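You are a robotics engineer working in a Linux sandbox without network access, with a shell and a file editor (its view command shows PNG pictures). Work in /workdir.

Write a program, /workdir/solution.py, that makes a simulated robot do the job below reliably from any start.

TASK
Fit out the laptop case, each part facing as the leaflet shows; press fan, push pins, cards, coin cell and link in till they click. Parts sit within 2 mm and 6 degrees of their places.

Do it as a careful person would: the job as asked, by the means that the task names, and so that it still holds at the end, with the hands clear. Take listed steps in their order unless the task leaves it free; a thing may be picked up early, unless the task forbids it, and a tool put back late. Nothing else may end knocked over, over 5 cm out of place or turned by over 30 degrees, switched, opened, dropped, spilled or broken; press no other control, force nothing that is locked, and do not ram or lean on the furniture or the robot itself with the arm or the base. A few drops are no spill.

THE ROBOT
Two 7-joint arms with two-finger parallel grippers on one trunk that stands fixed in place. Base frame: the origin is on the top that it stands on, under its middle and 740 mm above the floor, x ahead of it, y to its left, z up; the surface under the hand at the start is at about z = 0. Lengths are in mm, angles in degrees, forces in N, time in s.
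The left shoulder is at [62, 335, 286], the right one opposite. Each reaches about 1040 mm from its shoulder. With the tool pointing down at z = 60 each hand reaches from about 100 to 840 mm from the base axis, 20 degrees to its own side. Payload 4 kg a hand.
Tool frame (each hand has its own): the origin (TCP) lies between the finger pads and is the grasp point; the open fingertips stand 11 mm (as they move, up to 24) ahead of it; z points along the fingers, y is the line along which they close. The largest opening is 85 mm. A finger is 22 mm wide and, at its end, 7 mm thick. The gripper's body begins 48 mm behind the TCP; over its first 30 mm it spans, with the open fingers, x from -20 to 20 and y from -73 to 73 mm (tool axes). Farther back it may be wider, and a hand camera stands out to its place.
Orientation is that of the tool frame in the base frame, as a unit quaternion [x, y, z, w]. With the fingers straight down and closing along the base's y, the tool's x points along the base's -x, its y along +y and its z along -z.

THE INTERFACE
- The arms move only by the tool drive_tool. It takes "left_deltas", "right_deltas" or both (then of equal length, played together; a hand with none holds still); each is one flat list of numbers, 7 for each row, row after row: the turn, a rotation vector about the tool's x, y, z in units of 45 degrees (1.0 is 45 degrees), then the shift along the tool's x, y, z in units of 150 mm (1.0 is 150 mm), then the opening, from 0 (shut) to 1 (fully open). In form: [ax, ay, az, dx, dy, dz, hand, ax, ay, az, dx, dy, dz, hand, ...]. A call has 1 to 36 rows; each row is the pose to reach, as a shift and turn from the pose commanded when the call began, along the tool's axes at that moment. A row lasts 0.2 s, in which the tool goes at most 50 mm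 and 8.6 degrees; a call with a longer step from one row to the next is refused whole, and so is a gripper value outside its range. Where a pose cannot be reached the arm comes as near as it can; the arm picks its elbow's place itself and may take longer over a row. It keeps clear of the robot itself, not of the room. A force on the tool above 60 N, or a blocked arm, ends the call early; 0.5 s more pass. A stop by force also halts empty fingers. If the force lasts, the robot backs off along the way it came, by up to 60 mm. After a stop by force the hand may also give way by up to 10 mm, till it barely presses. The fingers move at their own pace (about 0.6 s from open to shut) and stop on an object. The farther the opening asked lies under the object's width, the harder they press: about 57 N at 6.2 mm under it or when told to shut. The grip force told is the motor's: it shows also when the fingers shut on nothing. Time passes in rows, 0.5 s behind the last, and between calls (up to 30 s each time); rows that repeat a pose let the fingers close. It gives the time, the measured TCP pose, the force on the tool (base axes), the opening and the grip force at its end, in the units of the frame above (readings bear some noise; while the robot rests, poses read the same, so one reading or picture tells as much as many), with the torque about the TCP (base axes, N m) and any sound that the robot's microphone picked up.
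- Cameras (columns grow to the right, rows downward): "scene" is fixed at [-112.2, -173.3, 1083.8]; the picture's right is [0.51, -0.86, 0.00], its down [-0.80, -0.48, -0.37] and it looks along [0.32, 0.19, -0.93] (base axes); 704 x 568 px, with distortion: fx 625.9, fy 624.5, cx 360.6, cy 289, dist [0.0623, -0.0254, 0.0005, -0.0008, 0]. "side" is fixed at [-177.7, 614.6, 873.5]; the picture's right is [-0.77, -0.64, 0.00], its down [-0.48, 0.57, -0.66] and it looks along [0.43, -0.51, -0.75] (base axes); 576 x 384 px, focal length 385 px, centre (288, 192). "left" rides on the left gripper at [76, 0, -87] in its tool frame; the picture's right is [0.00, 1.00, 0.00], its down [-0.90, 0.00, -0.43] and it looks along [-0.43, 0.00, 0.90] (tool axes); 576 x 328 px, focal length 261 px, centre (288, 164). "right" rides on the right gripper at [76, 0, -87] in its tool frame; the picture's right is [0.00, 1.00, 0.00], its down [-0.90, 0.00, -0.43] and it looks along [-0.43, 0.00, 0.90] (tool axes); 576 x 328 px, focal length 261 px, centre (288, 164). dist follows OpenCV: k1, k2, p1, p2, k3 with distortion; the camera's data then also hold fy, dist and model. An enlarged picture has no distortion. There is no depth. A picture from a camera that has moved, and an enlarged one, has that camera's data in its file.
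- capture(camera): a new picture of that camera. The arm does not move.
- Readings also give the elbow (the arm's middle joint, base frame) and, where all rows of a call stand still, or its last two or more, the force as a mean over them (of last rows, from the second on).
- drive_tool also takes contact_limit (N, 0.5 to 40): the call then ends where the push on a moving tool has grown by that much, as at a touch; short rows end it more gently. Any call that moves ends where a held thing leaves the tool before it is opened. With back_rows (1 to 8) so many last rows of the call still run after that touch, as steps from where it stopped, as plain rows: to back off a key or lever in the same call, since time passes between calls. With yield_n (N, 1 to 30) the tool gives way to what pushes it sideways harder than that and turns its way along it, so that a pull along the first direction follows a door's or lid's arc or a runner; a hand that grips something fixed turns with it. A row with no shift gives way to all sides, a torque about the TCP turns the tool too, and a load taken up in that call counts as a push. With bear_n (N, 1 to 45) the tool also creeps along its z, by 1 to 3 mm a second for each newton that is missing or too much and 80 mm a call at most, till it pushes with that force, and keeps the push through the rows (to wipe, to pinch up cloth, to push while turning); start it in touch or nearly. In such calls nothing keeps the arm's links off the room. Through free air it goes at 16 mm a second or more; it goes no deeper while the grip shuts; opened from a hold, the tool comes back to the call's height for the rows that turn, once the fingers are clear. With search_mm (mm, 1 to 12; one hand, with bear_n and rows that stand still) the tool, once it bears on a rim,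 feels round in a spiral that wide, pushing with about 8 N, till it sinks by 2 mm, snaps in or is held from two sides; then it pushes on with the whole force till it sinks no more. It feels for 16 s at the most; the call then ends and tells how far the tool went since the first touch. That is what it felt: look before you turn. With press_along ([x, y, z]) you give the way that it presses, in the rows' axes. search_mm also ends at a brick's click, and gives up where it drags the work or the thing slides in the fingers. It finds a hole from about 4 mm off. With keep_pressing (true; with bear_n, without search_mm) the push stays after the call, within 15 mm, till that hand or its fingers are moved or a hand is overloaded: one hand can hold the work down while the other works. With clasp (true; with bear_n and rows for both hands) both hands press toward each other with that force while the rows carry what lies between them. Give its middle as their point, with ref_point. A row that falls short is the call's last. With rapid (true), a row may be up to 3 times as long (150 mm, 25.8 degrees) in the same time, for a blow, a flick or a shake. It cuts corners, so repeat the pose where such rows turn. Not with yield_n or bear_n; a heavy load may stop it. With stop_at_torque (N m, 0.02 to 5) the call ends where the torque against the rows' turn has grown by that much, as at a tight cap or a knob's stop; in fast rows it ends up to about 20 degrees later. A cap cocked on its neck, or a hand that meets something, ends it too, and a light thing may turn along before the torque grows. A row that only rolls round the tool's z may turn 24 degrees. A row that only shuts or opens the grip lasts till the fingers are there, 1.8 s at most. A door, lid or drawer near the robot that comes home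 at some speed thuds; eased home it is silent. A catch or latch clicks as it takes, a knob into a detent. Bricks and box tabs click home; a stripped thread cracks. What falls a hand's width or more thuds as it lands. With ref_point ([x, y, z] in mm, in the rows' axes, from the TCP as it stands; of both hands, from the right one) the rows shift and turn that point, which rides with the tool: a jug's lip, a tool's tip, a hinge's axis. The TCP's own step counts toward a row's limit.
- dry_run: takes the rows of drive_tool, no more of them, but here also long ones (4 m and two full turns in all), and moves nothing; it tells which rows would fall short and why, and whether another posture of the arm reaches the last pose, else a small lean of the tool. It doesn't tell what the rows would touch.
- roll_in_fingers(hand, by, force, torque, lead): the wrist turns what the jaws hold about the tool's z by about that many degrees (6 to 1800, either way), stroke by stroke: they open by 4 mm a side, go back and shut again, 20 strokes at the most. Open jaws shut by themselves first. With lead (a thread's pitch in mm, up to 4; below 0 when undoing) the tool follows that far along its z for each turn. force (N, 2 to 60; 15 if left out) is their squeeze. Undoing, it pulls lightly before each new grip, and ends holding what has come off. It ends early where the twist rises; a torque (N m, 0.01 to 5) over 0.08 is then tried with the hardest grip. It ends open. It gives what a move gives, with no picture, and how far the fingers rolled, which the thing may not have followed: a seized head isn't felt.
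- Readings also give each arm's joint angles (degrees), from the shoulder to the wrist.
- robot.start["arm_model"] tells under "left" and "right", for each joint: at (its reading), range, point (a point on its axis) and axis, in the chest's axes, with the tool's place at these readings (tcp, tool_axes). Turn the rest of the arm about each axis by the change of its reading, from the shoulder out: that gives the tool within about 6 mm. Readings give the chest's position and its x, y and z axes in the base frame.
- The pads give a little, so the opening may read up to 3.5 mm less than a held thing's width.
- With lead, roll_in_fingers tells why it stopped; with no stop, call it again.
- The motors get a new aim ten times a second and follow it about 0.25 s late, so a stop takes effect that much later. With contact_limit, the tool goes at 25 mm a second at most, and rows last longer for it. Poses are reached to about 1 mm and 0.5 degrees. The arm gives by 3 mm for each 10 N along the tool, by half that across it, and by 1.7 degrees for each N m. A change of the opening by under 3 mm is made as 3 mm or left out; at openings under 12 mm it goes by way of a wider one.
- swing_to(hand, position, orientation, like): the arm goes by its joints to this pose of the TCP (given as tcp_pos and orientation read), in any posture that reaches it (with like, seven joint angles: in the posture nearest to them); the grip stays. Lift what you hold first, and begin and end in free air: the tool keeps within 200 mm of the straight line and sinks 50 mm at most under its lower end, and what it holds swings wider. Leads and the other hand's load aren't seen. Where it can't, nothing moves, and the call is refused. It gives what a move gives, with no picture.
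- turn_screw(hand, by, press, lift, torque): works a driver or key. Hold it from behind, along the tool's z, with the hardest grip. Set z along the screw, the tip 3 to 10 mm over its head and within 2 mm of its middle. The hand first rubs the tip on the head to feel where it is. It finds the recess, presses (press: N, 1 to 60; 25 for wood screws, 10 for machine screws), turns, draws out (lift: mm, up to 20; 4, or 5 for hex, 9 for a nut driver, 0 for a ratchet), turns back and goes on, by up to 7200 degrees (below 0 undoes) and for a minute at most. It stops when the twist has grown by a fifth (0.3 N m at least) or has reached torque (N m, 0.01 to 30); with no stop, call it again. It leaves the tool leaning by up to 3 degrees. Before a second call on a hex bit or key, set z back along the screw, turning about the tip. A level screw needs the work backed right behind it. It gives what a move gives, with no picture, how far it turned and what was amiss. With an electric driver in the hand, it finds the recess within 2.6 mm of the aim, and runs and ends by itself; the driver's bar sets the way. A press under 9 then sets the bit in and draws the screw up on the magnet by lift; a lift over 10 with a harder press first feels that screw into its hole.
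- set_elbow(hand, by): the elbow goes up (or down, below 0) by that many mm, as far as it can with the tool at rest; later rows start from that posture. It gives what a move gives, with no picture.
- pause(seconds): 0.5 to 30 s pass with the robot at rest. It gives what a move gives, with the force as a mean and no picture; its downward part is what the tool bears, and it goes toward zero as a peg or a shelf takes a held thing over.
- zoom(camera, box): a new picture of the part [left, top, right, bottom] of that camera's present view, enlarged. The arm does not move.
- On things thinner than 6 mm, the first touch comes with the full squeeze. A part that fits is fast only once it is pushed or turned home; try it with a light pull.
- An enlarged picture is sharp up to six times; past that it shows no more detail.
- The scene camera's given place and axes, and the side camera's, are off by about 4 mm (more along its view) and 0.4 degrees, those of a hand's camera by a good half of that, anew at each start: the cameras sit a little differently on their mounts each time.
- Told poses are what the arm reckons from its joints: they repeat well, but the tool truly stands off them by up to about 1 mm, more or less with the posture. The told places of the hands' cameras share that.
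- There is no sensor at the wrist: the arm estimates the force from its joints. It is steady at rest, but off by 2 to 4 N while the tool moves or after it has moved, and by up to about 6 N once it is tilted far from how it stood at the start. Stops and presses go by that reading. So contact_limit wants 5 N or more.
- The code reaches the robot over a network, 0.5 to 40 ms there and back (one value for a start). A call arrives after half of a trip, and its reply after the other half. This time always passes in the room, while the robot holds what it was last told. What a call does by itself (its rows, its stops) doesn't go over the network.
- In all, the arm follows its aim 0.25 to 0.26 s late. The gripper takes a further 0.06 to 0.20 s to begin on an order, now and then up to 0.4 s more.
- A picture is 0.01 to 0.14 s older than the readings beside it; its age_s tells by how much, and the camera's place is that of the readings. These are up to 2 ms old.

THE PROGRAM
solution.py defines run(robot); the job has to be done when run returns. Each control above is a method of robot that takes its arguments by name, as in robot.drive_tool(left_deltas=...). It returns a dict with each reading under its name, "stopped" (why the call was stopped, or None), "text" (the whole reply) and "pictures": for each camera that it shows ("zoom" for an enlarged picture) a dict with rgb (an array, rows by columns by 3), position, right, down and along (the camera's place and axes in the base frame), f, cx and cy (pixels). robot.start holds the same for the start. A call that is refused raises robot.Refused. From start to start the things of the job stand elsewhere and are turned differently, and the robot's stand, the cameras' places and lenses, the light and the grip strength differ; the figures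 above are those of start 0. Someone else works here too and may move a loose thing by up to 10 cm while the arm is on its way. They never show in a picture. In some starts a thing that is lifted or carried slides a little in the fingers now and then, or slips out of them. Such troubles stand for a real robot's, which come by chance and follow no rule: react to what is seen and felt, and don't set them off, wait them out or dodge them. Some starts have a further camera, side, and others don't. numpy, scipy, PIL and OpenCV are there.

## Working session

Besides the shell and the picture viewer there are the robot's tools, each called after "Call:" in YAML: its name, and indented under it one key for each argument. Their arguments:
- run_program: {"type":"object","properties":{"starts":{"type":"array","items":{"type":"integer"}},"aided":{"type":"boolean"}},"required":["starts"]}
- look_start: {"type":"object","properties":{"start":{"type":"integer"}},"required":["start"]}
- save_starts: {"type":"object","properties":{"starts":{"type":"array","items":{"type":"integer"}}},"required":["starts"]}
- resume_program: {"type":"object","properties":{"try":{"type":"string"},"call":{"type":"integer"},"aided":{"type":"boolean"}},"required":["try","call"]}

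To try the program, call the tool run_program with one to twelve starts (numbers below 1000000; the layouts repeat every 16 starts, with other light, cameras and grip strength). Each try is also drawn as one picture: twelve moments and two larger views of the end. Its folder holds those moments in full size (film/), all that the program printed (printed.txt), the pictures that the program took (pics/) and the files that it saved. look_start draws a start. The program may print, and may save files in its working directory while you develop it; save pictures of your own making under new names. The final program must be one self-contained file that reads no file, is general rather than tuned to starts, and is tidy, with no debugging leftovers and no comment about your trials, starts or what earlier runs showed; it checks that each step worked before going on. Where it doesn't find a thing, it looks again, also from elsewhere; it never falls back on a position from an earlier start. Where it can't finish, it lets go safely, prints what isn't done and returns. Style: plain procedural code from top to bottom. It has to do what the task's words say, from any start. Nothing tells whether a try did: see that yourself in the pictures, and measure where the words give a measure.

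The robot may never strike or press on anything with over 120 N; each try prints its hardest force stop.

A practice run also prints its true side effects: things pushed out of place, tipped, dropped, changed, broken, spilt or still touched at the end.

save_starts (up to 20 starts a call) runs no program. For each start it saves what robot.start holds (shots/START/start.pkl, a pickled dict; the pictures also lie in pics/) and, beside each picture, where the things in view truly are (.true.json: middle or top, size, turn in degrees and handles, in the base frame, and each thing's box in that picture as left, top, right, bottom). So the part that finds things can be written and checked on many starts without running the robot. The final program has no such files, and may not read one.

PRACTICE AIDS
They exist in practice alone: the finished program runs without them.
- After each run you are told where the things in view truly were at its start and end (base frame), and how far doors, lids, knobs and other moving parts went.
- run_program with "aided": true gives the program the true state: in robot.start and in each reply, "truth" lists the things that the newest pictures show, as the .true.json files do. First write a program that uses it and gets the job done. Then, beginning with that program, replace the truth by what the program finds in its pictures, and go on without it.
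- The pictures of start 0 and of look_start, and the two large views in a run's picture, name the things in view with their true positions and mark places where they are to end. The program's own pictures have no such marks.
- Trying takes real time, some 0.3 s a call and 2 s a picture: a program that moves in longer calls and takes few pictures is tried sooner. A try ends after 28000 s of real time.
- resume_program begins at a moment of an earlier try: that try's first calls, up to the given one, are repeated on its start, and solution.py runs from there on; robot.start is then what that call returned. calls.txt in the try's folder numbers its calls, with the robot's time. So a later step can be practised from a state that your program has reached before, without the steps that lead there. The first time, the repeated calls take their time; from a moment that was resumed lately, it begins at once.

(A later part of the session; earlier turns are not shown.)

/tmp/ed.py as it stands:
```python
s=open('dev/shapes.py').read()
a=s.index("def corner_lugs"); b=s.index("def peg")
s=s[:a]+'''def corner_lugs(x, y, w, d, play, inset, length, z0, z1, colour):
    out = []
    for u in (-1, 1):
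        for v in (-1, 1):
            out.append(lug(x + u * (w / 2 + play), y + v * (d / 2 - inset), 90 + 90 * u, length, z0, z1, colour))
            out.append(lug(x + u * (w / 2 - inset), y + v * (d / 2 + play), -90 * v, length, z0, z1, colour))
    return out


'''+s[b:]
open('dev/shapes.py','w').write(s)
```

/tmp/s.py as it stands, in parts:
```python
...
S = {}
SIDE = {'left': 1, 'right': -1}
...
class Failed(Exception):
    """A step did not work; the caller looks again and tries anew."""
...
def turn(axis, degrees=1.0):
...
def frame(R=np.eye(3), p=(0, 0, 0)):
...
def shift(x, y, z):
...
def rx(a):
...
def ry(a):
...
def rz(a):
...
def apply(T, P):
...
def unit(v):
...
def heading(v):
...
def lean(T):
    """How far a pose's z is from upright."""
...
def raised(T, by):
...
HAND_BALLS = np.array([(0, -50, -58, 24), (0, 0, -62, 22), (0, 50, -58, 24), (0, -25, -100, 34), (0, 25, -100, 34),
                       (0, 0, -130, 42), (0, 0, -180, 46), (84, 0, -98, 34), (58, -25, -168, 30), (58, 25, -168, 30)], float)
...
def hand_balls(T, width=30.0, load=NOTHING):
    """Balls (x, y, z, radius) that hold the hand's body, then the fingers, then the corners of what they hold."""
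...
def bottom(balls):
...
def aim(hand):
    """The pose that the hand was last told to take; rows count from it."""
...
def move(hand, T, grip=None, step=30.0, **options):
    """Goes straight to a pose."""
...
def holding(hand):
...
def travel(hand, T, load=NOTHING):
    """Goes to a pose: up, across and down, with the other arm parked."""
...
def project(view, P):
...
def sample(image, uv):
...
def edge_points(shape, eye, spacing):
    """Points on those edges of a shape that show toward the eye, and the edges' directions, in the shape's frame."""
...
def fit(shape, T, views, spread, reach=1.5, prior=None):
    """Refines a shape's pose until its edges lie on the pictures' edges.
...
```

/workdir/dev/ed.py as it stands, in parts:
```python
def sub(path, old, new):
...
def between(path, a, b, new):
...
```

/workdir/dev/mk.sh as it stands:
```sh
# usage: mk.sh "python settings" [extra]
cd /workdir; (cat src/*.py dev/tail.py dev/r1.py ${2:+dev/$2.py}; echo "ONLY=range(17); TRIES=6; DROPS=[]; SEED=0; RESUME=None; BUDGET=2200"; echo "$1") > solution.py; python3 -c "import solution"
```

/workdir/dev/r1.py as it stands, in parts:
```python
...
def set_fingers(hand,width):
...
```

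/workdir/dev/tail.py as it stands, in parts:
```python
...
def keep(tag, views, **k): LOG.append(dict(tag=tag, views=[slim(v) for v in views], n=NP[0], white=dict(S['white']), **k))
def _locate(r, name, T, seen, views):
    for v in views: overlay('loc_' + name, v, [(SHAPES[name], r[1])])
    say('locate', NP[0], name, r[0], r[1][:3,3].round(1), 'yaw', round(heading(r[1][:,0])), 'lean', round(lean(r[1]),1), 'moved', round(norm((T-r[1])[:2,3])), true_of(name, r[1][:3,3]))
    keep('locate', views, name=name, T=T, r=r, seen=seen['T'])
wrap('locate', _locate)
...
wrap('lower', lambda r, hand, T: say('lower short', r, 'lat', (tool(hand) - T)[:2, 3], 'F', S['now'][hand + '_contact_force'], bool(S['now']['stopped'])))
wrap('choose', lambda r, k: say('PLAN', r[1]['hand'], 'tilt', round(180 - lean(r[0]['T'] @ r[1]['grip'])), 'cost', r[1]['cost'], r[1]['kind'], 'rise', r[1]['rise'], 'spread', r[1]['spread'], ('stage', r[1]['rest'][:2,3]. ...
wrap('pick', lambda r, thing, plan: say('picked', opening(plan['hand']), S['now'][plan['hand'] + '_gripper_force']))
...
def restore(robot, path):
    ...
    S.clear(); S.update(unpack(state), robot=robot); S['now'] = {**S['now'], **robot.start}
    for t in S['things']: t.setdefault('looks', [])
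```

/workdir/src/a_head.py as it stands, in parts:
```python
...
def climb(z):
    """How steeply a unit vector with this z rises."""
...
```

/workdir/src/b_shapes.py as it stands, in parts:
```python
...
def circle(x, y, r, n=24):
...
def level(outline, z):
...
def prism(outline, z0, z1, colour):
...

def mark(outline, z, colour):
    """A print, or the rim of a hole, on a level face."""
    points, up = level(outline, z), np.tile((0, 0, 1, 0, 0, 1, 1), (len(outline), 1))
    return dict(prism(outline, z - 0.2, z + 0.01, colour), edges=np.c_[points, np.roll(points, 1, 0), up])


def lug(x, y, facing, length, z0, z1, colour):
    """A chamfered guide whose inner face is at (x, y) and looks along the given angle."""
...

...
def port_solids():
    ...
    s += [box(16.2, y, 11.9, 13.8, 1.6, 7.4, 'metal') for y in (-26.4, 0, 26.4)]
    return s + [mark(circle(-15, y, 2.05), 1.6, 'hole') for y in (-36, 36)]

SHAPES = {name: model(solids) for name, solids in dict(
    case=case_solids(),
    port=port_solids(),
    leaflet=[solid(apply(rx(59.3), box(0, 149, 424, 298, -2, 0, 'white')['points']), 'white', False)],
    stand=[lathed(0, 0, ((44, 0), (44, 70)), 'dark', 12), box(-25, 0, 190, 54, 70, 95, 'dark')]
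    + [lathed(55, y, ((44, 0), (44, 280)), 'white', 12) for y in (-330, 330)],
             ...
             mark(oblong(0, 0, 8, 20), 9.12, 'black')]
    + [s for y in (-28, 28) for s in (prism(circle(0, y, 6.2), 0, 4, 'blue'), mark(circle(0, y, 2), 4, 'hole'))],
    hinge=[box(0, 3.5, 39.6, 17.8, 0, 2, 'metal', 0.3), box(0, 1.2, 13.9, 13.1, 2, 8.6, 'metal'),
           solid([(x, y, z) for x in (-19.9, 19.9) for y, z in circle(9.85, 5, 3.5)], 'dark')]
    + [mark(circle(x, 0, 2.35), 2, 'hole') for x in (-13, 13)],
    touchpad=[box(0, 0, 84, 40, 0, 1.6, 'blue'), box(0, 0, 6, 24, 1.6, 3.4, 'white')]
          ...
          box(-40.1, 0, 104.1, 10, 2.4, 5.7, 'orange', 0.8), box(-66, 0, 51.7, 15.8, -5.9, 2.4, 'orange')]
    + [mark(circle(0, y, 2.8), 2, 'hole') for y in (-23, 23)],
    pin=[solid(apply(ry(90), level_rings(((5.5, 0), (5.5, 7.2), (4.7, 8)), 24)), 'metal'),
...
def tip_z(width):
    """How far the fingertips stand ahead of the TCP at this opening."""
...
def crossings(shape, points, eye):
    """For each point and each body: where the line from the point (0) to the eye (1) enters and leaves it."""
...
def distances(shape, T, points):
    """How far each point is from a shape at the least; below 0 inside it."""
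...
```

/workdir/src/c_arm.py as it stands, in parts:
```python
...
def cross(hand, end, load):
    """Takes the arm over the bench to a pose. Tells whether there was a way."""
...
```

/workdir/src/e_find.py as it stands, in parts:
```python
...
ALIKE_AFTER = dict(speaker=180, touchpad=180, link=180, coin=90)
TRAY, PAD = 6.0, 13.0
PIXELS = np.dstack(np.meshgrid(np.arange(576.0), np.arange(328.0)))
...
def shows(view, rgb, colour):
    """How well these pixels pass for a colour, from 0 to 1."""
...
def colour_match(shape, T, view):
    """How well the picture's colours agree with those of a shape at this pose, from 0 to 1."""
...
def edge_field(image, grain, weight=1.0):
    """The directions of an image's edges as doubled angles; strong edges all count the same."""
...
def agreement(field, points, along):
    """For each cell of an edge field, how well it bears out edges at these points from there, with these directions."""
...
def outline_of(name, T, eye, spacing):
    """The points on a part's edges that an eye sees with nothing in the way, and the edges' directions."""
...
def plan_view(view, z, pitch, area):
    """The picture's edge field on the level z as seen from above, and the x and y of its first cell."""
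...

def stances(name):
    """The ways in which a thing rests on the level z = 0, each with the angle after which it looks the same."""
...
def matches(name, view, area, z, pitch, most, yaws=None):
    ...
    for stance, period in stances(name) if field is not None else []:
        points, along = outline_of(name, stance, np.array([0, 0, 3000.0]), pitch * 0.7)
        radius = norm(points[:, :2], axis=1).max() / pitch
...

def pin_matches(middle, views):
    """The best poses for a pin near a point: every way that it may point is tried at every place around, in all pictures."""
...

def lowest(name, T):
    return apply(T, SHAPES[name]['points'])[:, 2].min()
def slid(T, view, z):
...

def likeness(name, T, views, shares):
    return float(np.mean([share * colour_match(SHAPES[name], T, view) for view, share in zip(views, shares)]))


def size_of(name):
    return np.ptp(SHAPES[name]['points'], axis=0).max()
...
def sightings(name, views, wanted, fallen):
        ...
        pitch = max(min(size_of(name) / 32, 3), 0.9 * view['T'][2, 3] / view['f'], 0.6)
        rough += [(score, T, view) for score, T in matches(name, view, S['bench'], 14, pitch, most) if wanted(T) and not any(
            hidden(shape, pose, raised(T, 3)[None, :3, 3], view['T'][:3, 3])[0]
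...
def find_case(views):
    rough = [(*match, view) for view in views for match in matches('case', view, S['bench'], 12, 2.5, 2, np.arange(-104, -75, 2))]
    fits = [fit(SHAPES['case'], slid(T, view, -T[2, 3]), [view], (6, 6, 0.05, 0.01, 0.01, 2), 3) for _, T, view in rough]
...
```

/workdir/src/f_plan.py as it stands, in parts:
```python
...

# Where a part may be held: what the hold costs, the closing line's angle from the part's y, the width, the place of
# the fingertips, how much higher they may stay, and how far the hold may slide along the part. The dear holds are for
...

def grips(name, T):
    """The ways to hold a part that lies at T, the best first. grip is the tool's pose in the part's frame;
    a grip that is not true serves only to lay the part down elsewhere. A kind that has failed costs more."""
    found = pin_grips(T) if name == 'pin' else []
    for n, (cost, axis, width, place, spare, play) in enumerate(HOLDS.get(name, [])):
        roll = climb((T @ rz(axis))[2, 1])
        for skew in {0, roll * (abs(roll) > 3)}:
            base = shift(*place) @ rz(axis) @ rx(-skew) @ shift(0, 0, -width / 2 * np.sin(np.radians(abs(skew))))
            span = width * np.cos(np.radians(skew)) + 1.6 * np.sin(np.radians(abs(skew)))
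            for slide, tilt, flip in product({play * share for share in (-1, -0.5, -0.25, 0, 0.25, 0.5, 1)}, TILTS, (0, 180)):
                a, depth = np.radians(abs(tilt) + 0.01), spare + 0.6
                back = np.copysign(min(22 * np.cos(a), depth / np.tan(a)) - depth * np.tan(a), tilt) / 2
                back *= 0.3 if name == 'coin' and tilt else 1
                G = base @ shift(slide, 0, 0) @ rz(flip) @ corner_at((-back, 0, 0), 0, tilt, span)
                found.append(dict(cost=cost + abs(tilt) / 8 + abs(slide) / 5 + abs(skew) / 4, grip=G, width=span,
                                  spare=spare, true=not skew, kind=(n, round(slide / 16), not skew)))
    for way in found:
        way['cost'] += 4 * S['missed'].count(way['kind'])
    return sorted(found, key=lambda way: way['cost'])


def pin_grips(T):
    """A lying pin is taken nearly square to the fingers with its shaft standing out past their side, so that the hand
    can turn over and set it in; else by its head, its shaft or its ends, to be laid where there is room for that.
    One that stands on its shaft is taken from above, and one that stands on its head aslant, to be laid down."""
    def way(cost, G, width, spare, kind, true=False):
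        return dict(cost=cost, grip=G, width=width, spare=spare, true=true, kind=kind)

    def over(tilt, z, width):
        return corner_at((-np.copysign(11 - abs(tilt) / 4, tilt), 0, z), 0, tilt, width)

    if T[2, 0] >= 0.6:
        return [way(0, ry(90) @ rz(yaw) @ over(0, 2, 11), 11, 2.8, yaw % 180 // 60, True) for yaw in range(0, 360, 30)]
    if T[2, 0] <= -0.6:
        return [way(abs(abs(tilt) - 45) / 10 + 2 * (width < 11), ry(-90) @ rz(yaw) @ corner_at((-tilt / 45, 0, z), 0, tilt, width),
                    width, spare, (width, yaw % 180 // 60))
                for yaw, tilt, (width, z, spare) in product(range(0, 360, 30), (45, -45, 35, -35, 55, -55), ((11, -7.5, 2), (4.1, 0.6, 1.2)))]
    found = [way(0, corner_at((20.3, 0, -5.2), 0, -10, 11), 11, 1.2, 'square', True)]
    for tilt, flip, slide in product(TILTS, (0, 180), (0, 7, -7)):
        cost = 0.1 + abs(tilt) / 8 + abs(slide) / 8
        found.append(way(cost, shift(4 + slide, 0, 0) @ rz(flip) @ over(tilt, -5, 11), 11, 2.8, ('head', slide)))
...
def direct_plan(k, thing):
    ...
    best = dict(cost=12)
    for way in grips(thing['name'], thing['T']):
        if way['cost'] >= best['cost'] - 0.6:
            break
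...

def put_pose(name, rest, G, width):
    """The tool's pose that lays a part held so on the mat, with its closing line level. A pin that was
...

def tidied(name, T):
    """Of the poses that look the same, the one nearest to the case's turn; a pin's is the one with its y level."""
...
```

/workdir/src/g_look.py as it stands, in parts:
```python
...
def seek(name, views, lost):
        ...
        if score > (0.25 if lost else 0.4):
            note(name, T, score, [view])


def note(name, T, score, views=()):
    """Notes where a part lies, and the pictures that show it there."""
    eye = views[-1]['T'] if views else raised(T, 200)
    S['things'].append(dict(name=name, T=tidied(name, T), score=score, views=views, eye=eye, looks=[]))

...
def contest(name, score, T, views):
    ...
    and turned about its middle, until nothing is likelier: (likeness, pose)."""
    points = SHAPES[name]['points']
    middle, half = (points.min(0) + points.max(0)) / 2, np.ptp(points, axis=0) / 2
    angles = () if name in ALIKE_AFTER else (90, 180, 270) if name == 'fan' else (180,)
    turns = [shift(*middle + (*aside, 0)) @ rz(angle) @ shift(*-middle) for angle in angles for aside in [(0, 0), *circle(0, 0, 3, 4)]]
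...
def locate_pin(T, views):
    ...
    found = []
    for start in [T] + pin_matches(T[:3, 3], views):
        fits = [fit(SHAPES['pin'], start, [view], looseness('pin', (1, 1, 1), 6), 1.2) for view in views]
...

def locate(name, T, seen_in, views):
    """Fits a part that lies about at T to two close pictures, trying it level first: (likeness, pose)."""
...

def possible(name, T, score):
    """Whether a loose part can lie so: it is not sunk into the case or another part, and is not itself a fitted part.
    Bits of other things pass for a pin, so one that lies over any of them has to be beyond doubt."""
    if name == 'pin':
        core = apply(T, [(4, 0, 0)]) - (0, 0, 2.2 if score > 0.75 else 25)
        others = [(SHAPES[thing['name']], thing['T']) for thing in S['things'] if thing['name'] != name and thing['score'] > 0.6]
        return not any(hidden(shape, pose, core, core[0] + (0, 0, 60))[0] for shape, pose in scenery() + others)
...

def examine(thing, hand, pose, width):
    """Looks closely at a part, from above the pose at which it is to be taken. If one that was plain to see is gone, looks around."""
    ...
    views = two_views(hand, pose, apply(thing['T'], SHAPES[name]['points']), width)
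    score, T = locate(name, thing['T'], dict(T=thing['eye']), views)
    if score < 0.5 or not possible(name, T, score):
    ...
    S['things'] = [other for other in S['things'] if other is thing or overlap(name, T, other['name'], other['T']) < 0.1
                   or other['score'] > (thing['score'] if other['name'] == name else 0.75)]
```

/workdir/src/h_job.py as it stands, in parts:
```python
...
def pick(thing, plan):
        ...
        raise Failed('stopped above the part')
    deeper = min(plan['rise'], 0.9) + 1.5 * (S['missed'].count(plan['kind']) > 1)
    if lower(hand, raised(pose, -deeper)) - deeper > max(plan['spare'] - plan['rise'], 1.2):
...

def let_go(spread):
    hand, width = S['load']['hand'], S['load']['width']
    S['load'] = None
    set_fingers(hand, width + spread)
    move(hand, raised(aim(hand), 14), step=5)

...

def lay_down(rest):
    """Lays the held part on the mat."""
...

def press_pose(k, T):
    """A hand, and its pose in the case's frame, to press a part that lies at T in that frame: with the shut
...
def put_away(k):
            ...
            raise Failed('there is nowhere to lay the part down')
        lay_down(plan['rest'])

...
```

```bash
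cd /workdir; cp -r src dev/src_2; python3 - <<'E'
exec(open('/workdir/dev/ed.py').read())
# ---- shapes
sub('src/b_shapes.py', '''def lug(x, y''', '''def hole(x, y, r, top):
    """The two rims of a hole through a plate that lies on the level 0."""
    under = mark(circle(x, y, r), 0, 'hole')
    return [mark(circle(x, y, r), top, 'hole'), dict(under, edges=under['edges'] * (1, 1, 1, 1, 1, 1, 1, 1, -1, 1, 1, -1, 1))]


def lug(x, y''') if False else None
s=open('src/b_shapes.py').read()
s=s.replace('''def mark(outline, z, colour):
    """A print, or the rim of a hole, on a level face."""
    points, up = level(outline, z), np.tile((0, 0, 1, 0, 0, 1, 1), (len(outline), 1))
    return dict(prism(outline, z - 0.2, z + 0.01, colour), edges=np.c_[points, np.roll(points, 1, 0), up])
''','''def mark(outline, z, colour, up=1):
    """A print on a level face that looks up (1) or down (-1)."""
    points, normals = level(outline, z), np.tile((0, 0, up, 0, 0, up, 1), (len(outline), 1))
    return dict(prism(outline, z - 0.2 * up, z + 0.01 * up, colour), edges=np.c_[points, np.roll(points, 1, 0), normals])


def holes(places, r, thickness):
    """The rims of holes through a plate that lies on the level 0."""
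    return [mark(circle(x, y, r), z, 'hole', up) for x, y in places for z, up in ((thickness, 1), (0, -1))]
''')
s=s.replace("return s + [mark(circle(-15, y, 2.05), 1.6, 'hole') for y in (-36, 36)]","return s + holes([(-15, -36), (-15, 36)], 2.05, 1.6)")
s=s.replace("""    + [s for y in (-28, 28) for s in (prism(circle(0, y, 6.2), 0, 4, 'blue'), mark(circle(0, y, 2), 4, 'hole'))],""",
"""    + [prism(circle(0, y, 6.2), 0, 4, 'blue') for y in (-28, 28)] + holes([(0, -28), (0, 28)], 2, 4),""")
s=s.replace("""    + [mark(circle(x, 0, 2.35), 2, 'hole') for x in (-13, 13)],""","""    + holes([(-13, 0), (13, 0)], 2.35, 2),""")
s=s.replace("""    + [mark(circle(0, y, 2.8), 2, 'hole') for y in (-23, 23)],""","""    + holes([(0, -23), (0, 23)], 2.8, 2),""")
open('src/b_shapes.py','w').write(s)

# ---- finding
sub('src/e_find.py', '''TRAY, PAD = 6.0, 13.0''', '''ON_SIDE = dict(speaker=[ry(90)], hinge=[rx(90), rx(-90)], link=[rx(90)])
TRAY, PAD = 6.0, 13.0''')
between('src/e_find.py', 'def stances(name):', '        points, along = outline_of(name, stance', '''def stances(name, fallen=False):
    """The ways in which a thing rests on the level z = 0, each with the angle after which it looks the same.
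    One that has fallen may lie on its back or its side."""
    if name == 'pin':
        return [(shift(-2, 0, 5.5), 360), (shift(0, 0, 8) @ ry(90), 1)]
    others = [(raised(R, -lowest(name, R)), 360) for R in [rx(180)] + ON_SIDE.get(name, []) if fallen]
    return [(raised(np.eye(4), 3 * (name == 'sink')), ALIKE_AFTER.get(name, 360))] + others


def matches(name, view, area, z, pitch, most, fallen=False, yaws=None):
    """The best places for a shape's outline in a picture: (score, pose), were its top at the level z."""
    field, low = plan_view(view, z, pitch, area)
    found = []
    for stance, period in stances(name, fallen) if field is not None else []:
''')
between('src/e_find.py', 'def pin_matches', 'def lowest', '''def all_turns(name):
    """The ways in which a fallen part may be turned, in coarse steps."""
    if name == 'pin':
        return [rz(yaw) @ ry(slant) for slant in (0, -30, 30) for yaw in range(0, 360, 20)] + [ry(90), ry(-90)]
    period = ALIKE_AFTER.get(name, 360)
    slants = [rx(slant) @ rz(way) for slant in (20, 45, 68, 90, 112, 135, 160) for way in range(0, period, 45 if abs(slant - 90) > 40 else 90)]
    return [rz(yaw) @ slant for slant in [np.eye(4), rx(180)] + slants for yaw in range(0, 360, 12)]


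def pose_matches(name, point, views):
    """The best poses for a part whose middle is near a point: every turn is tried at every place around, in all pictures."""
    cell, fields, found = max(size_of(name) / 45, 0.5), [], []
    places = np.mgrid[-16:17, -16:17, 2:32].reshape(3, -1).T * (max(cell, 1), max(cell, 1), 1) + point * (1, 1, 0)
    for view in views:
        pitch = cell * view['f'] / norm(point - view['T'][:3, 3])
        small = cv2.resize(cv2.GaussianBlur(view['rgb'], (0, 0), 0.3 * pitch), None, fx=1 / pitch, fy=1 / pitch)
        pale = cv2.GaussianBlur(np.float32(shows(view, small, 'metal')), (0, 0), 4) if name == 'pin' else np.float32(1)
        fields.append((pitch, edge_field(small, view['grain']), pale, np.float32(project(view, places)[None] + 0.5) / pitch - 0.5))
    for R in all_turns(name):
        R, score = R @ shift(*-middle_of(name)), 0
        for view, (pitch, field, pale, uv) in zip(views, fields):
            points, along = outline_of(name, shift(*point) @ R, view['T'][:3, 3], 0.8 * cell)
            at = project(view, points)
            score += sample(pale * agreement(field, (at - project(view, point)) / pitch, project(view, points + 0.1 * along) - at), uv)[0]
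        found.append((score.max(), shift(*places[score.argmax()]) @ R))
    return [T for _, T in sorted(found, key=lambda match: -match[0])[:12 if name == 'pin' else 40]]


def middle_of(name):
    points = SHAPES[name]['points']
    return np.array([4.0, 0, 0]) if name == 'pin' else (points.min(0) + points.max(0)) / 2


def tumbled(name, T):
    return name != 'pin' and lean(T) > 50


''')
sub('src/e_find.py', '''def likeness(name, T, views, shares):
    return float(np.mean([share * colour_match(SHAPES[name], T, view) for view, share in zip(views, shares)]))
''', '''def likeness(name, T, views, shares):
    """How well edges and colours bear out a pose, from 0 to 1. A plain back is easily mistaken, so it counts less."""
    borne_out = np.mean([share * colour_match(SHAPES[name], T, view) for view, share in zip(views, shares)])
    return float(borne_out * (0.78 if tumbled(name, T) else 1))
''')
sub('src/e_find.py', "matches(name, view, S['bench'], 14, pitch, most) if wanted(T)", "matches(name, view, S['bench'], 14, pitch, most, fallen) if wanted(T)")
sub('src/e_find.py', "12, 2.5, 2, np.arange(-104, -75, 2))]", "12, 2.5, 2, yaws=np.arange(-104, -75, 2))]")

# ---- planning
between('src/f_plan.py', '# Where a part may be held', 'TILTS =', '''# Where a part may be held on its way to the seat: what the hold costs, the closing line's angle from the part's y,
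# the width, the place of the fingertips, how much higher they may stay, and how far the hold may slide along the part.
HOLDS = dict(speaker=[(0, 90, 21.9, (0, 0, 2), 4.2, 12)],
             hinge=[(0, 90, 39.7, (0, 5, 0), 1.1, 0), (0.8, 0, 18.7, (0, 4, 1), 2.5, 0)],
             port=[(0, 90, 44, (0, 0, -1), 1.7, 24)],
             touchpad=[(0, 0, 40, (0, 0, -1), 1.7, 24)],
             fan=[(0, 0, 52, (0, 0, 2), 4, 12), (0.8, 90, 52, (0, 0, 2), 4, 12)],
             sink=[(0, 0, 10, (-28, 0, 1.5), 2, 0), (0.8, 0, 15.8, (-55, 0, -3), 3, 0)],
             memory=[(0, 0, 30, (0, 0, -1), 1.7, 20), (0.8, 90, 68, (0, 0, -1), 1.7, 6)],
             coin=[(0.8 * n, axis, 19.8, (0, 0, -1.6), 2.2, 4) for n, axis in enumerate((0, 90, 45, 135))],
             storage=[(0, 0, 22, (0, 0, -1), 1.7, 24), (0.8, 90, 80.1, (0, 0, -1), 1.7, 0)],
             link=[(0, 0, 13.9, (0, 0, -0.2), 2, 12), (0.8, 90, 44, (0, 0, -0.2), 2, 0)],
             radio=[(0, 90, 22.1, (0, 0, -0.9), 1.6, 6), (0.8, 0, 30, (0, 0, -0.9), 1.6, 6)],
             battery=[(0, 0, 53.6, (0, 0, 1), 2.5, 30)])
''')
between('src/f_plan.py', 'def grips(name, T):', 'def pin_grips', '''def grips(name, T):
    """The usual ways to hold a part that lies at T. grip is the tool's pose in the part's frame;
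    a grip that is not true serves only to lay the part down elsewhere."""
    found = pin_grips(T) if name == 'pin' else []
    for n, (cost, axis, width, place, spare, play) in enumerate(HOLDS.get(name, []) if lean(T) < 40 else []):
        for slide, tilt, flip in product({play * share for share in (-1, -0.5, -0.25, 0, 0.25, 0.5, 1)}, TILTS, (0, 180)):
            a, depth = np.radians(abs(tilt) + 0.01), spare + 0.6
            back = np.copysign(min(22 * np.cos(a), depth / np.tan(a)) - depth * np.tan(a), tilt) / 2
            back *= 0.3 if name == 'coin' and tilt else 1
            G = shift(*place) @ rz(axis) @ shift(slide, 0, 0) @ rz(flip) @ corner_at((-back, 0, 0), 0, tilt, width)
            found.append(dict(cost=cost + abs(tilt) / 8 + abs(slide) / 5, grip=G, width=width, spare=spare, true=True, kind=(n, round(slide / 16))))
    return found


def ranked(ways):
    """The best ways first; a kind that has failed costs more."""
    return sorted((dict(way, cost=way['cost'] + 4 * S['missed'].count(way['kind'])) for way in ways), key=lambda way: way['cost'])


def closing_frames(name, T):
    """Frames at a part's middle, given in its own frame, along whose y the fingers may close: along one of
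    its axes, or level and square to its edges. Each comes with a cost."""
    axes = apply(frame(T[:3, :3]), np.r_[np.eye(3), unit(np.array([(1, 1, 0), (1, -1, 0)]))[:2 * (name == 'coin')]])
    lines = [axis for axis in axes if abs(axis[2]) < 0.55] + [unit(np.cross(axis, (0, 0, 1))) for axis in axes if abs(axis[2]) < 0.9]
    for n, y in enumerate(lines):
        x, skew = unit(np.cross(y, (0, 0, 1))), 90 - climb(np.abs(axes @ y).max())
        if skew < 35 and all(abs(y @ other) < 0.998 for other in lines[:n]):
            yield frame(T[:3, :3].T @ np.c_[x, y, np.cross(x, y)], middle_of(name)), skew / 5 + abs(climb(y[2])) / 6


def flanks(name, F):
    """A grid of x and z in a frame, and how far a part stands out there to either side along y."""
    P = apply(inv(F), SHAPES[name]['points'])
    z, x = np.mgrid[P[:, 2].max() + 1:P[:, 2].min() - 3:-0.4, P[:, 0].min() - 22:P[:, 0].max() + 22]
    enter, leave = crossings(SHAPES[name], *(apply(F, np.c_[x.ravel(), np.full(x.size, y), z.ravel()]) for y in (-150, 150)))
    return x, z, [np.float32(np.where(enter < leave, 300 * out - 150, -999).max(1).reshape(x.shape)) for out in (1 - enter, leave)]


def free_grips(name, T):
    """For a part that lies awkwardly: every grip whose width stays the same when the fingers are a little off.
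    It costs the more, the smaller and the farther out the hold is, and the less the hand can turn the part upright with it."""
    up, aside = np.mgrid[30:-0.1:-0.4, -30:31]
    for F, cost in closing_frames(name, T) if name != 'pin' else []:
        x, z, sides = flanks(name, F)
        for tilt in (0.01, 15, -15, 28, -28, 36, -36, 45, -45, 55, -55):
            at = apply(inv(corner_at((0, 0, 0), 0, tilt, 20)), np.dstack([aside, 0 * up, up]))
            pad = np.maximum.accumulate(((np.abs(at[..., 0]) < 11.1) & (at[..., 2] < tip_z(20) + 0.1))[::-1])[::-1]
            near, far = (cv2.dilate(side, np.uint8(pad), anchor=(30, len(pad) - 1)) for side in sides)
            area, moment = (cv2.filter2D(0.4 * weight * (sides[0] > -999), -1, np.float32(pad), anchor=(30, len(pad) - 1)) for weight in (1, x))
            change = np.maximum(*(cv2.morphologyEx(side, cv2.MORPH_GRADIENT, np.ones((3, 5))) for side in (near, far)))
            steady = (change < 0.5) & (near + far > 3.8) & (near + far < 78)
            for c, (yaw, sign) in product(range(2, x.shape[1], 5), ((0, 1), (180, -1))):
                for first, end in np.flatnonzero(np.diff(np.r_[0, steady[:, c], 0])).reshape(-1, 2):
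                    r = min(end - 1, first + 9)
                    if r > first + 1:
                        width, lever = float(near[r, c] + far[r, c]), moment[r, c] / area[r, c]
                        G = F @ corner_at((x[r, c], (far[r, c] - near[r, c]) / 2, z[r, c]), yaw, sign * tilt, width)
                        left = min((left for left, _ in put_poses(name, resting(name), G, width)), default=180) if lean(T) > 30 else 0
                        price = cost + abs(tilt) / 8 + abs(lever) / 6 + 12 / area[r, c] + 0.4 * (first + 9 - r) + toppling(left)
                        yield dict(cost=price + 2, grip=G, width=width, spare=0.4 * (r - first) - 0.4, true=False,
                                   kind=(round(width / 3), round(lever / 14), cost > 0.5 and abs((T @ F)[2, 1]) > 0.05))


''')
sub('src/f_plan.py', "    for way in grips(thing['name'], thing['T']):\n        if way['cost'] >= best", "    for way in ranked(grips(thing['name'], thing['T'])):\n        if way['cost'] >= best")
between('src/f_plan.py', 'def put_pose', 'def tidied', '''def resting(name):
    """How a part lies on the mat the right way up."""
    stance = stances(name)[0][0]
    return stance @ ry(4.5) @ shift(0, 0, -1.2) if name == 'sink' else stance


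def put_poses(name, rest, G, width):
    """The tool's poses that lay a part held so on the mat, the truest first, each with the lean that the part is left with.
    Where the hand cannot turn far enough, the part is stood on an edge, so that it falls into its rest.
    A pin that was taken standing is let go with its shaft still a little raised."""
    if name == 'pin':
        rest = rest @ ry(np.clip(climb(G[0, 2]) - 20, 0, 20)) @ rx(np.degrees(np.arctan2(-G[1, 2], -G[2, 2])))
    T, points = rest @ G, apply(inv(G), SHAPES[name]['points'])
    x, y, z = T[2, :3]
    roll, tilt = 30 * np.sign(y) * (abs(y) > 0.65), heading((-z, x)) * (abs(y) < 0.9)
    fingers = finger_points(width, OPEN_BY + 2)
    for most in sorted({min(abs(tilt), limit) for limit in range(36, 90, 6)}, reverse=True):
        up = T[:3, :3] @ apply(ry(-np.copysign(most, tilt)) @ rx(roll), (0, 0, -1))
        U = frame(turn(unit(np.cross(up, (0, 0, 1))), 90 - climb(up[2]))) @ T
        foot = points[apply(U, points)[:, 2].argmin()]
        U = shift(*apply(T, foot) - apply(U, foot)) @ U
        U = raised(U, 0.3 - apply(U, np.r_[fingers, points])[:, 2].min())
        if bottom(hand_balls(U)[:len(HAND_BALLS)]) > 14:
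            yield 90 - climb(up[2]), U


def toppling(left):
    """What it costs to let a part go with this much lean; from about 80 degrees on it may fall the wrong way."""
    return left / 20 + np.clip(left - 55, 0, 25) / 2 + 8 * (left > 80)


def staging_plan(k, ways_up, source):
    """A way to lay a part, held in one of these ways, on the mat where it can be taken anew for its seat, or None."""
    name = STEPS[k][0]
    stance, radius = resting(name), norm(SHAPES[name]['points'], axis=1).max()
    onward = ((way, hand) for way in sorted(grips(name, stance), key=lambda way: way['cost']) for hand in SIDE if way['true'])
    onward = list(islice(((way, hand) for way, hand in onward if way_in(k, hand, way['grip'], way['width'], None)[0] < np.inf), 32))
    for room, spot in product((30, 0), free_spots(radius + 30, source) if ways_up else []):
        found = []
        for yaw in range(0, 360, 45):
            rest = shift(*spot) @ rz(yaw) @ stance
            later = next((way['cost'] + stretch(hand, rest @ way['grip']) for way, hand in onward if stretch(hand, rest @ way['grip']) < 0.4
                          and workable(hand, rest @ way['grip'], way['width'] + OPEN_BY, room=room)), None)
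            for lift in ways_up if later is not None else []:
                for left, T in islice(put_poses(name, rest, lift['grip'], lift['width']), 1 + (room == 0)):
                    if workable(lift['hand'], T, lift['width'], load_of(name, lift['grip']), room):
                        found.append(dict(lift, cost=10 + lift['cost'] + later + stretch(lift['hand'], T) + toppling(left), rest=rest, left=left))
        if found:
            return min(found, key=lambda plan: plan['cost'])
    return None


def plan_for(k, thing):
    """How to take a part: straight to its seat if one grip serves, else to the mat. None if no grip does.
    The more grips have failed, the sooner it goes by way of the mat."""
    name, T, direct = thing['name'], thing['T'], direct_plan(k, thing)
    if direct and direct['cost'] < 12 - 3 * sum(kind != 'press' for kind in S['missed']):
        return direct
    ways_up = (lift for way in ranked([*grips(name, T), *free_grips(name, T)]) for lift in lifts(thing, way))
    ways_up = sorted(islice(ways_up, 16), key=lambda lift: lift['cost'])
    return staging_plan(k, [lift for lift in ways_up if lift['cost'] < ways_up[0]['cost'] + 6], T[:3, 3]) or direct


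''')

# ---- looking
sub('src/g_look.py', "            note(name, T, score, [view])", "            note(name, T, score, [view], lost)")
sub('src/g_look.py', '''def note(name, T, score, views=()):
    """Notes where a part lies, and the pictures that show it there."""''', '''def note(name, T, score, views=(), fallen=True):
    """Notes where a part lies, the pictures that show it there, and whether it may have fallen."""''')
sub('src/g_look.py', "views=views, eye=eye, looks=[]))", "views=views, eye=eye, looks=[], fallen=fallen))")
sub('src/g_look.py', '''    points = SHAPES[name]['points']
    middle, half = (points.min(0) + points.max(0)) / 2, np.ptp(points, axis=0) / 2
''', '''    middle, half = middle_of(name), np.ptp(SHAPES[name]['points'], axis=0) / 2
''')
sub('src/g_look.py', "pin_matches(T[:3, 3], views)", "pose_matches('pin', T[:3, 3], views)")
between('src/g_look.py', 'def locate(name', 'def possible', '''def locate(thing, views):
    """Fits a part to two close pictures, trying it level first and, if it has fallen, at last turned every way: (likeness, pose)."""
    def starts(slant):
        for (guess, view), way in product(guesses, range(0, 360 if slant else 1, 45 if slant > 10 else 90)):
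            axis = apply(rz(heading(guess[:, 0]) + way), (1, 0, 0))
            aslant = frame(turn(axis, slant) @ guess[:3, :3], guess[:3, 3])
            yield from [aslant] + [slid(aslant, view, z - lowest(name, aslant)) for z in (0, TRAY, PAD, 19)]

    name, T = thing['name'], thing['T']
    if name == 'pin':
        return locate_pin(T, views)
    outline = apply(T, SHAPES[name]['points'])[:, :2]
    found = matches(name, views[1], (outline.min(0) - 20, outline.max(0) + 20), 12, np.clip(size_of(name) / 45, 0.45, 2.5), 1)
    guesses, best = [(T, dict(T=thing['eye']))] + [(U, views[1]) for _, U in found], (0.0, T)
    for slant in (0, 7, 15, 24, 35):
        best = max(best, contest(name, *best_fit(name, starts(slant), views, 0.8), views), key=lambda result: result[0])
        if best[0] > 0.68 or best[0] < 0.15:
            break
    if thing['fallen'] and best[0] < 0.68:
        rival = contest(name, *best_fit(name, pose_matches(name, apply(T, middle_of(name)), views), views, 0.8), views)
        best = max(best, rival, key=lambda result: result[0])
    return best


''')
sub('src/g_look.py', '''    Bits of other things pass for a pin, so one that lies over any of them has to be beyond doubt."""
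    if name == 'pin':
        core = apply(T, [(4, 0, 0)]) - (0, 0, 2.2 if score > 0.75 else 25)
''', '''    Bits of other things pass for a pin or for a part's back, so one that lies over any of them has to be beyond doubt."""
    if name == 'pin' or tumbled(name, T):
        sure, sink_in = (0.75, 2.2) if name == 'pin' else (0.58, 0)
        core = apply(T, [middle_of(name)]) - (0, 0, sink_in if score > sure else 25)
''')
sub('src/g_look.py', "locate(name, thing['T'], dict(T=thing['eye']), views)", "locate(thing, views)")
sub('src/g_look.py', '''def examine(thing''', '''def fit_neighbours(thing):
    """Fits the parts that lie next to a part to its close pictures too, since the fingers have to pass between them."""
    shape, T = dict(SHAPES[thing['name']]), thing['T']
    views = [dict(view, blockers=view['blockers'][:1] + [(shape, T)]) for view in thing['views']]
    for other in [other for other in S['things'] if other is not thing and other['score'] > 0.55]:
        name, U = other['name'], other['T']
        if distances(shape, T, apply(U, edge_points(SHAPES[name], np.array([0, 0, 3000.0]), 2)[0])).min() < 16:
            levels = [slid(U, dict(T=other['eye']), z - lowest(name, U)) for z in (0, TRAY, PAD)]
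            starts = [shift(*aside, 0) @ one @ rz(yaw) for one in levels for aside in [(0, 0), *circle(0, 0, 5, 6)] for yaw in (0, 9, -9)]
            fits = [fit(SHAPES[name], start, views, looseness(name, (4, 4, 4), 3), 1.8) for start in [U] + starts]
            U, shares = max(fits, key=lambda result: result[1].sum())
            other['T'] = U if shares.min() > 0.6 else other['T']


def examine(thing''')
sub('src/g_look.py', '''                   or other['score'] > (thing['score'] if other['name'] == name else 0.75)]
''', '''                   or other['score'] > (thing['score'] if other['name'] == name else 0.55 if thing['fallen'] else 0.75)]
    fit_neighbours(thing)
''')

# ---- handling
sub('src/h_job.py', '''    deeper = min(plan['rise'], 0.9) + 1.5''', '''    deeper = max(min(plan['rise'], 0.9), 0.9 * (plan['spare'] < 1.2)) + 1.5''')
sub('src/h_job.py', '''def let_go(spread):
    hand, width = S['load']['hand'], S['load']['width']
    S['load'] = None
    set_fingers(hand, width + spread)
''', '''def let_go(spread, back=0.0):
    """Opens the fingers by so much, draws them back along themselves if asked, and lifts the hand."""
    hand, width = S['load']['hand'], S['load']['width']
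    S['load'] = None
    set_fingers(hand, width + spread)
    if back:
        move(hand, aim(hand) @ shift(0, 0, -back), step=4)
''')
between('src/h_job.py', 'def lay_down', 'def press_pose', '''def lay_down(plan):
    """Lays the held part on the mat. Grips that failed where it lay before are then as good as any."""
    name, hand, G, width = (S['load'][key] for key in ('name', 'hand', 'grip', 'width'))
    left, T = min(put_poses(name, plan['rest'], G, width), key=lambda way: abs(way[0] - plan['left']), default=(0, None))
    if T is None:
        raise Failed('the part cannot be laid down')
    travel(hand, raised(T, 22), load_of(name, G))
    if not holding(hand):
        raise Failed('the part slipped out')
    lower(hand, T)
    let_go(OPEN_BY + 2, 12 * (left > 20))
    note(name, plan['rest'], 1)
    S['missed'] = [kind for kind in S['missed'] if kind == 'press']


''')
s=open('src/h_job.py').read().replace("lay_down(plan['rest'])","lay_down(plan)"); open('src/h_job.py','w').write(s)
sub('dev/tail.py', "def _locate(r, name, T, seen, views):\n", "def _locate(r, thing, views):\n    name, T, seen = thing['name'], thing['T'], dict(T=thing['eye'])\n")
sub('dev/tail.py', "keep('locate', views, name=name, T=T, r=r, seen=seen['T'])", "keep('locate', views, name=name, T=T, r=r, seen=seen['T'], fallen=thing['fallen'], things=[dict(t, views=()) for t in S['things']], case=S['case'], placed=dict(S['placed']))")
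sub('dev/tail.py', "('stage', r[1]['rest'][:2,3].round())", "('stage', r[1]['rest'][:2,3].round(), round(r[1]['left']))")
sub('dev/r1.py', "t.setdefault('looks', [])", "t.setdefault('looks', []); t.setdefault('fallen', False)")
E
cat src/*.py > /tmp/s.py; cd /tmp && python3 -c "import s"; ls -la /workdir/runs/040_start*/log.pkl /workdir/runs/040_start7/state_*
```

```text
-rw-r--r-- 1 agent agent 16530772 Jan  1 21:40 /workdir/runs/040_start16/log.pkl
-rw-r--r-- 1 agent agent 37448771 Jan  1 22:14 /workdir/runs/040_start202/log.pkl
-rw-r--r-- 1 agent agent 32380440 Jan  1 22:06 /workdir/runs/040_start203/log.pkl
-rw-r--r-- 1 agent agent 17319088 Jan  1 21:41 /workdir/runs/040_start29/log.pkl
-rw-r--r-- 1 agent agent 20084235 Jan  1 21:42 /workdir/runs/040_start6/log.pkl
-rw-r--r-- 1 agent agent 34453831 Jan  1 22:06 /workdir/runs/040_start7/log.pkl
-rw-r--r-- 1 agent agent 25044702 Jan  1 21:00 /workdir/runs/040_start7/state_0.pkl
-rw-r--r-- 1 agent agent 28092857 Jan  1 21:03 /workdir/runs/040_start7/state_1.pklTraceback (most recent call last):
  File "<stdin>", line 343, in <module>
  File "<string>", line 2, in sub
AssertionError: ('/workdir/dev/r1.py', 0, "t.setdefault('looks', [])")
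```

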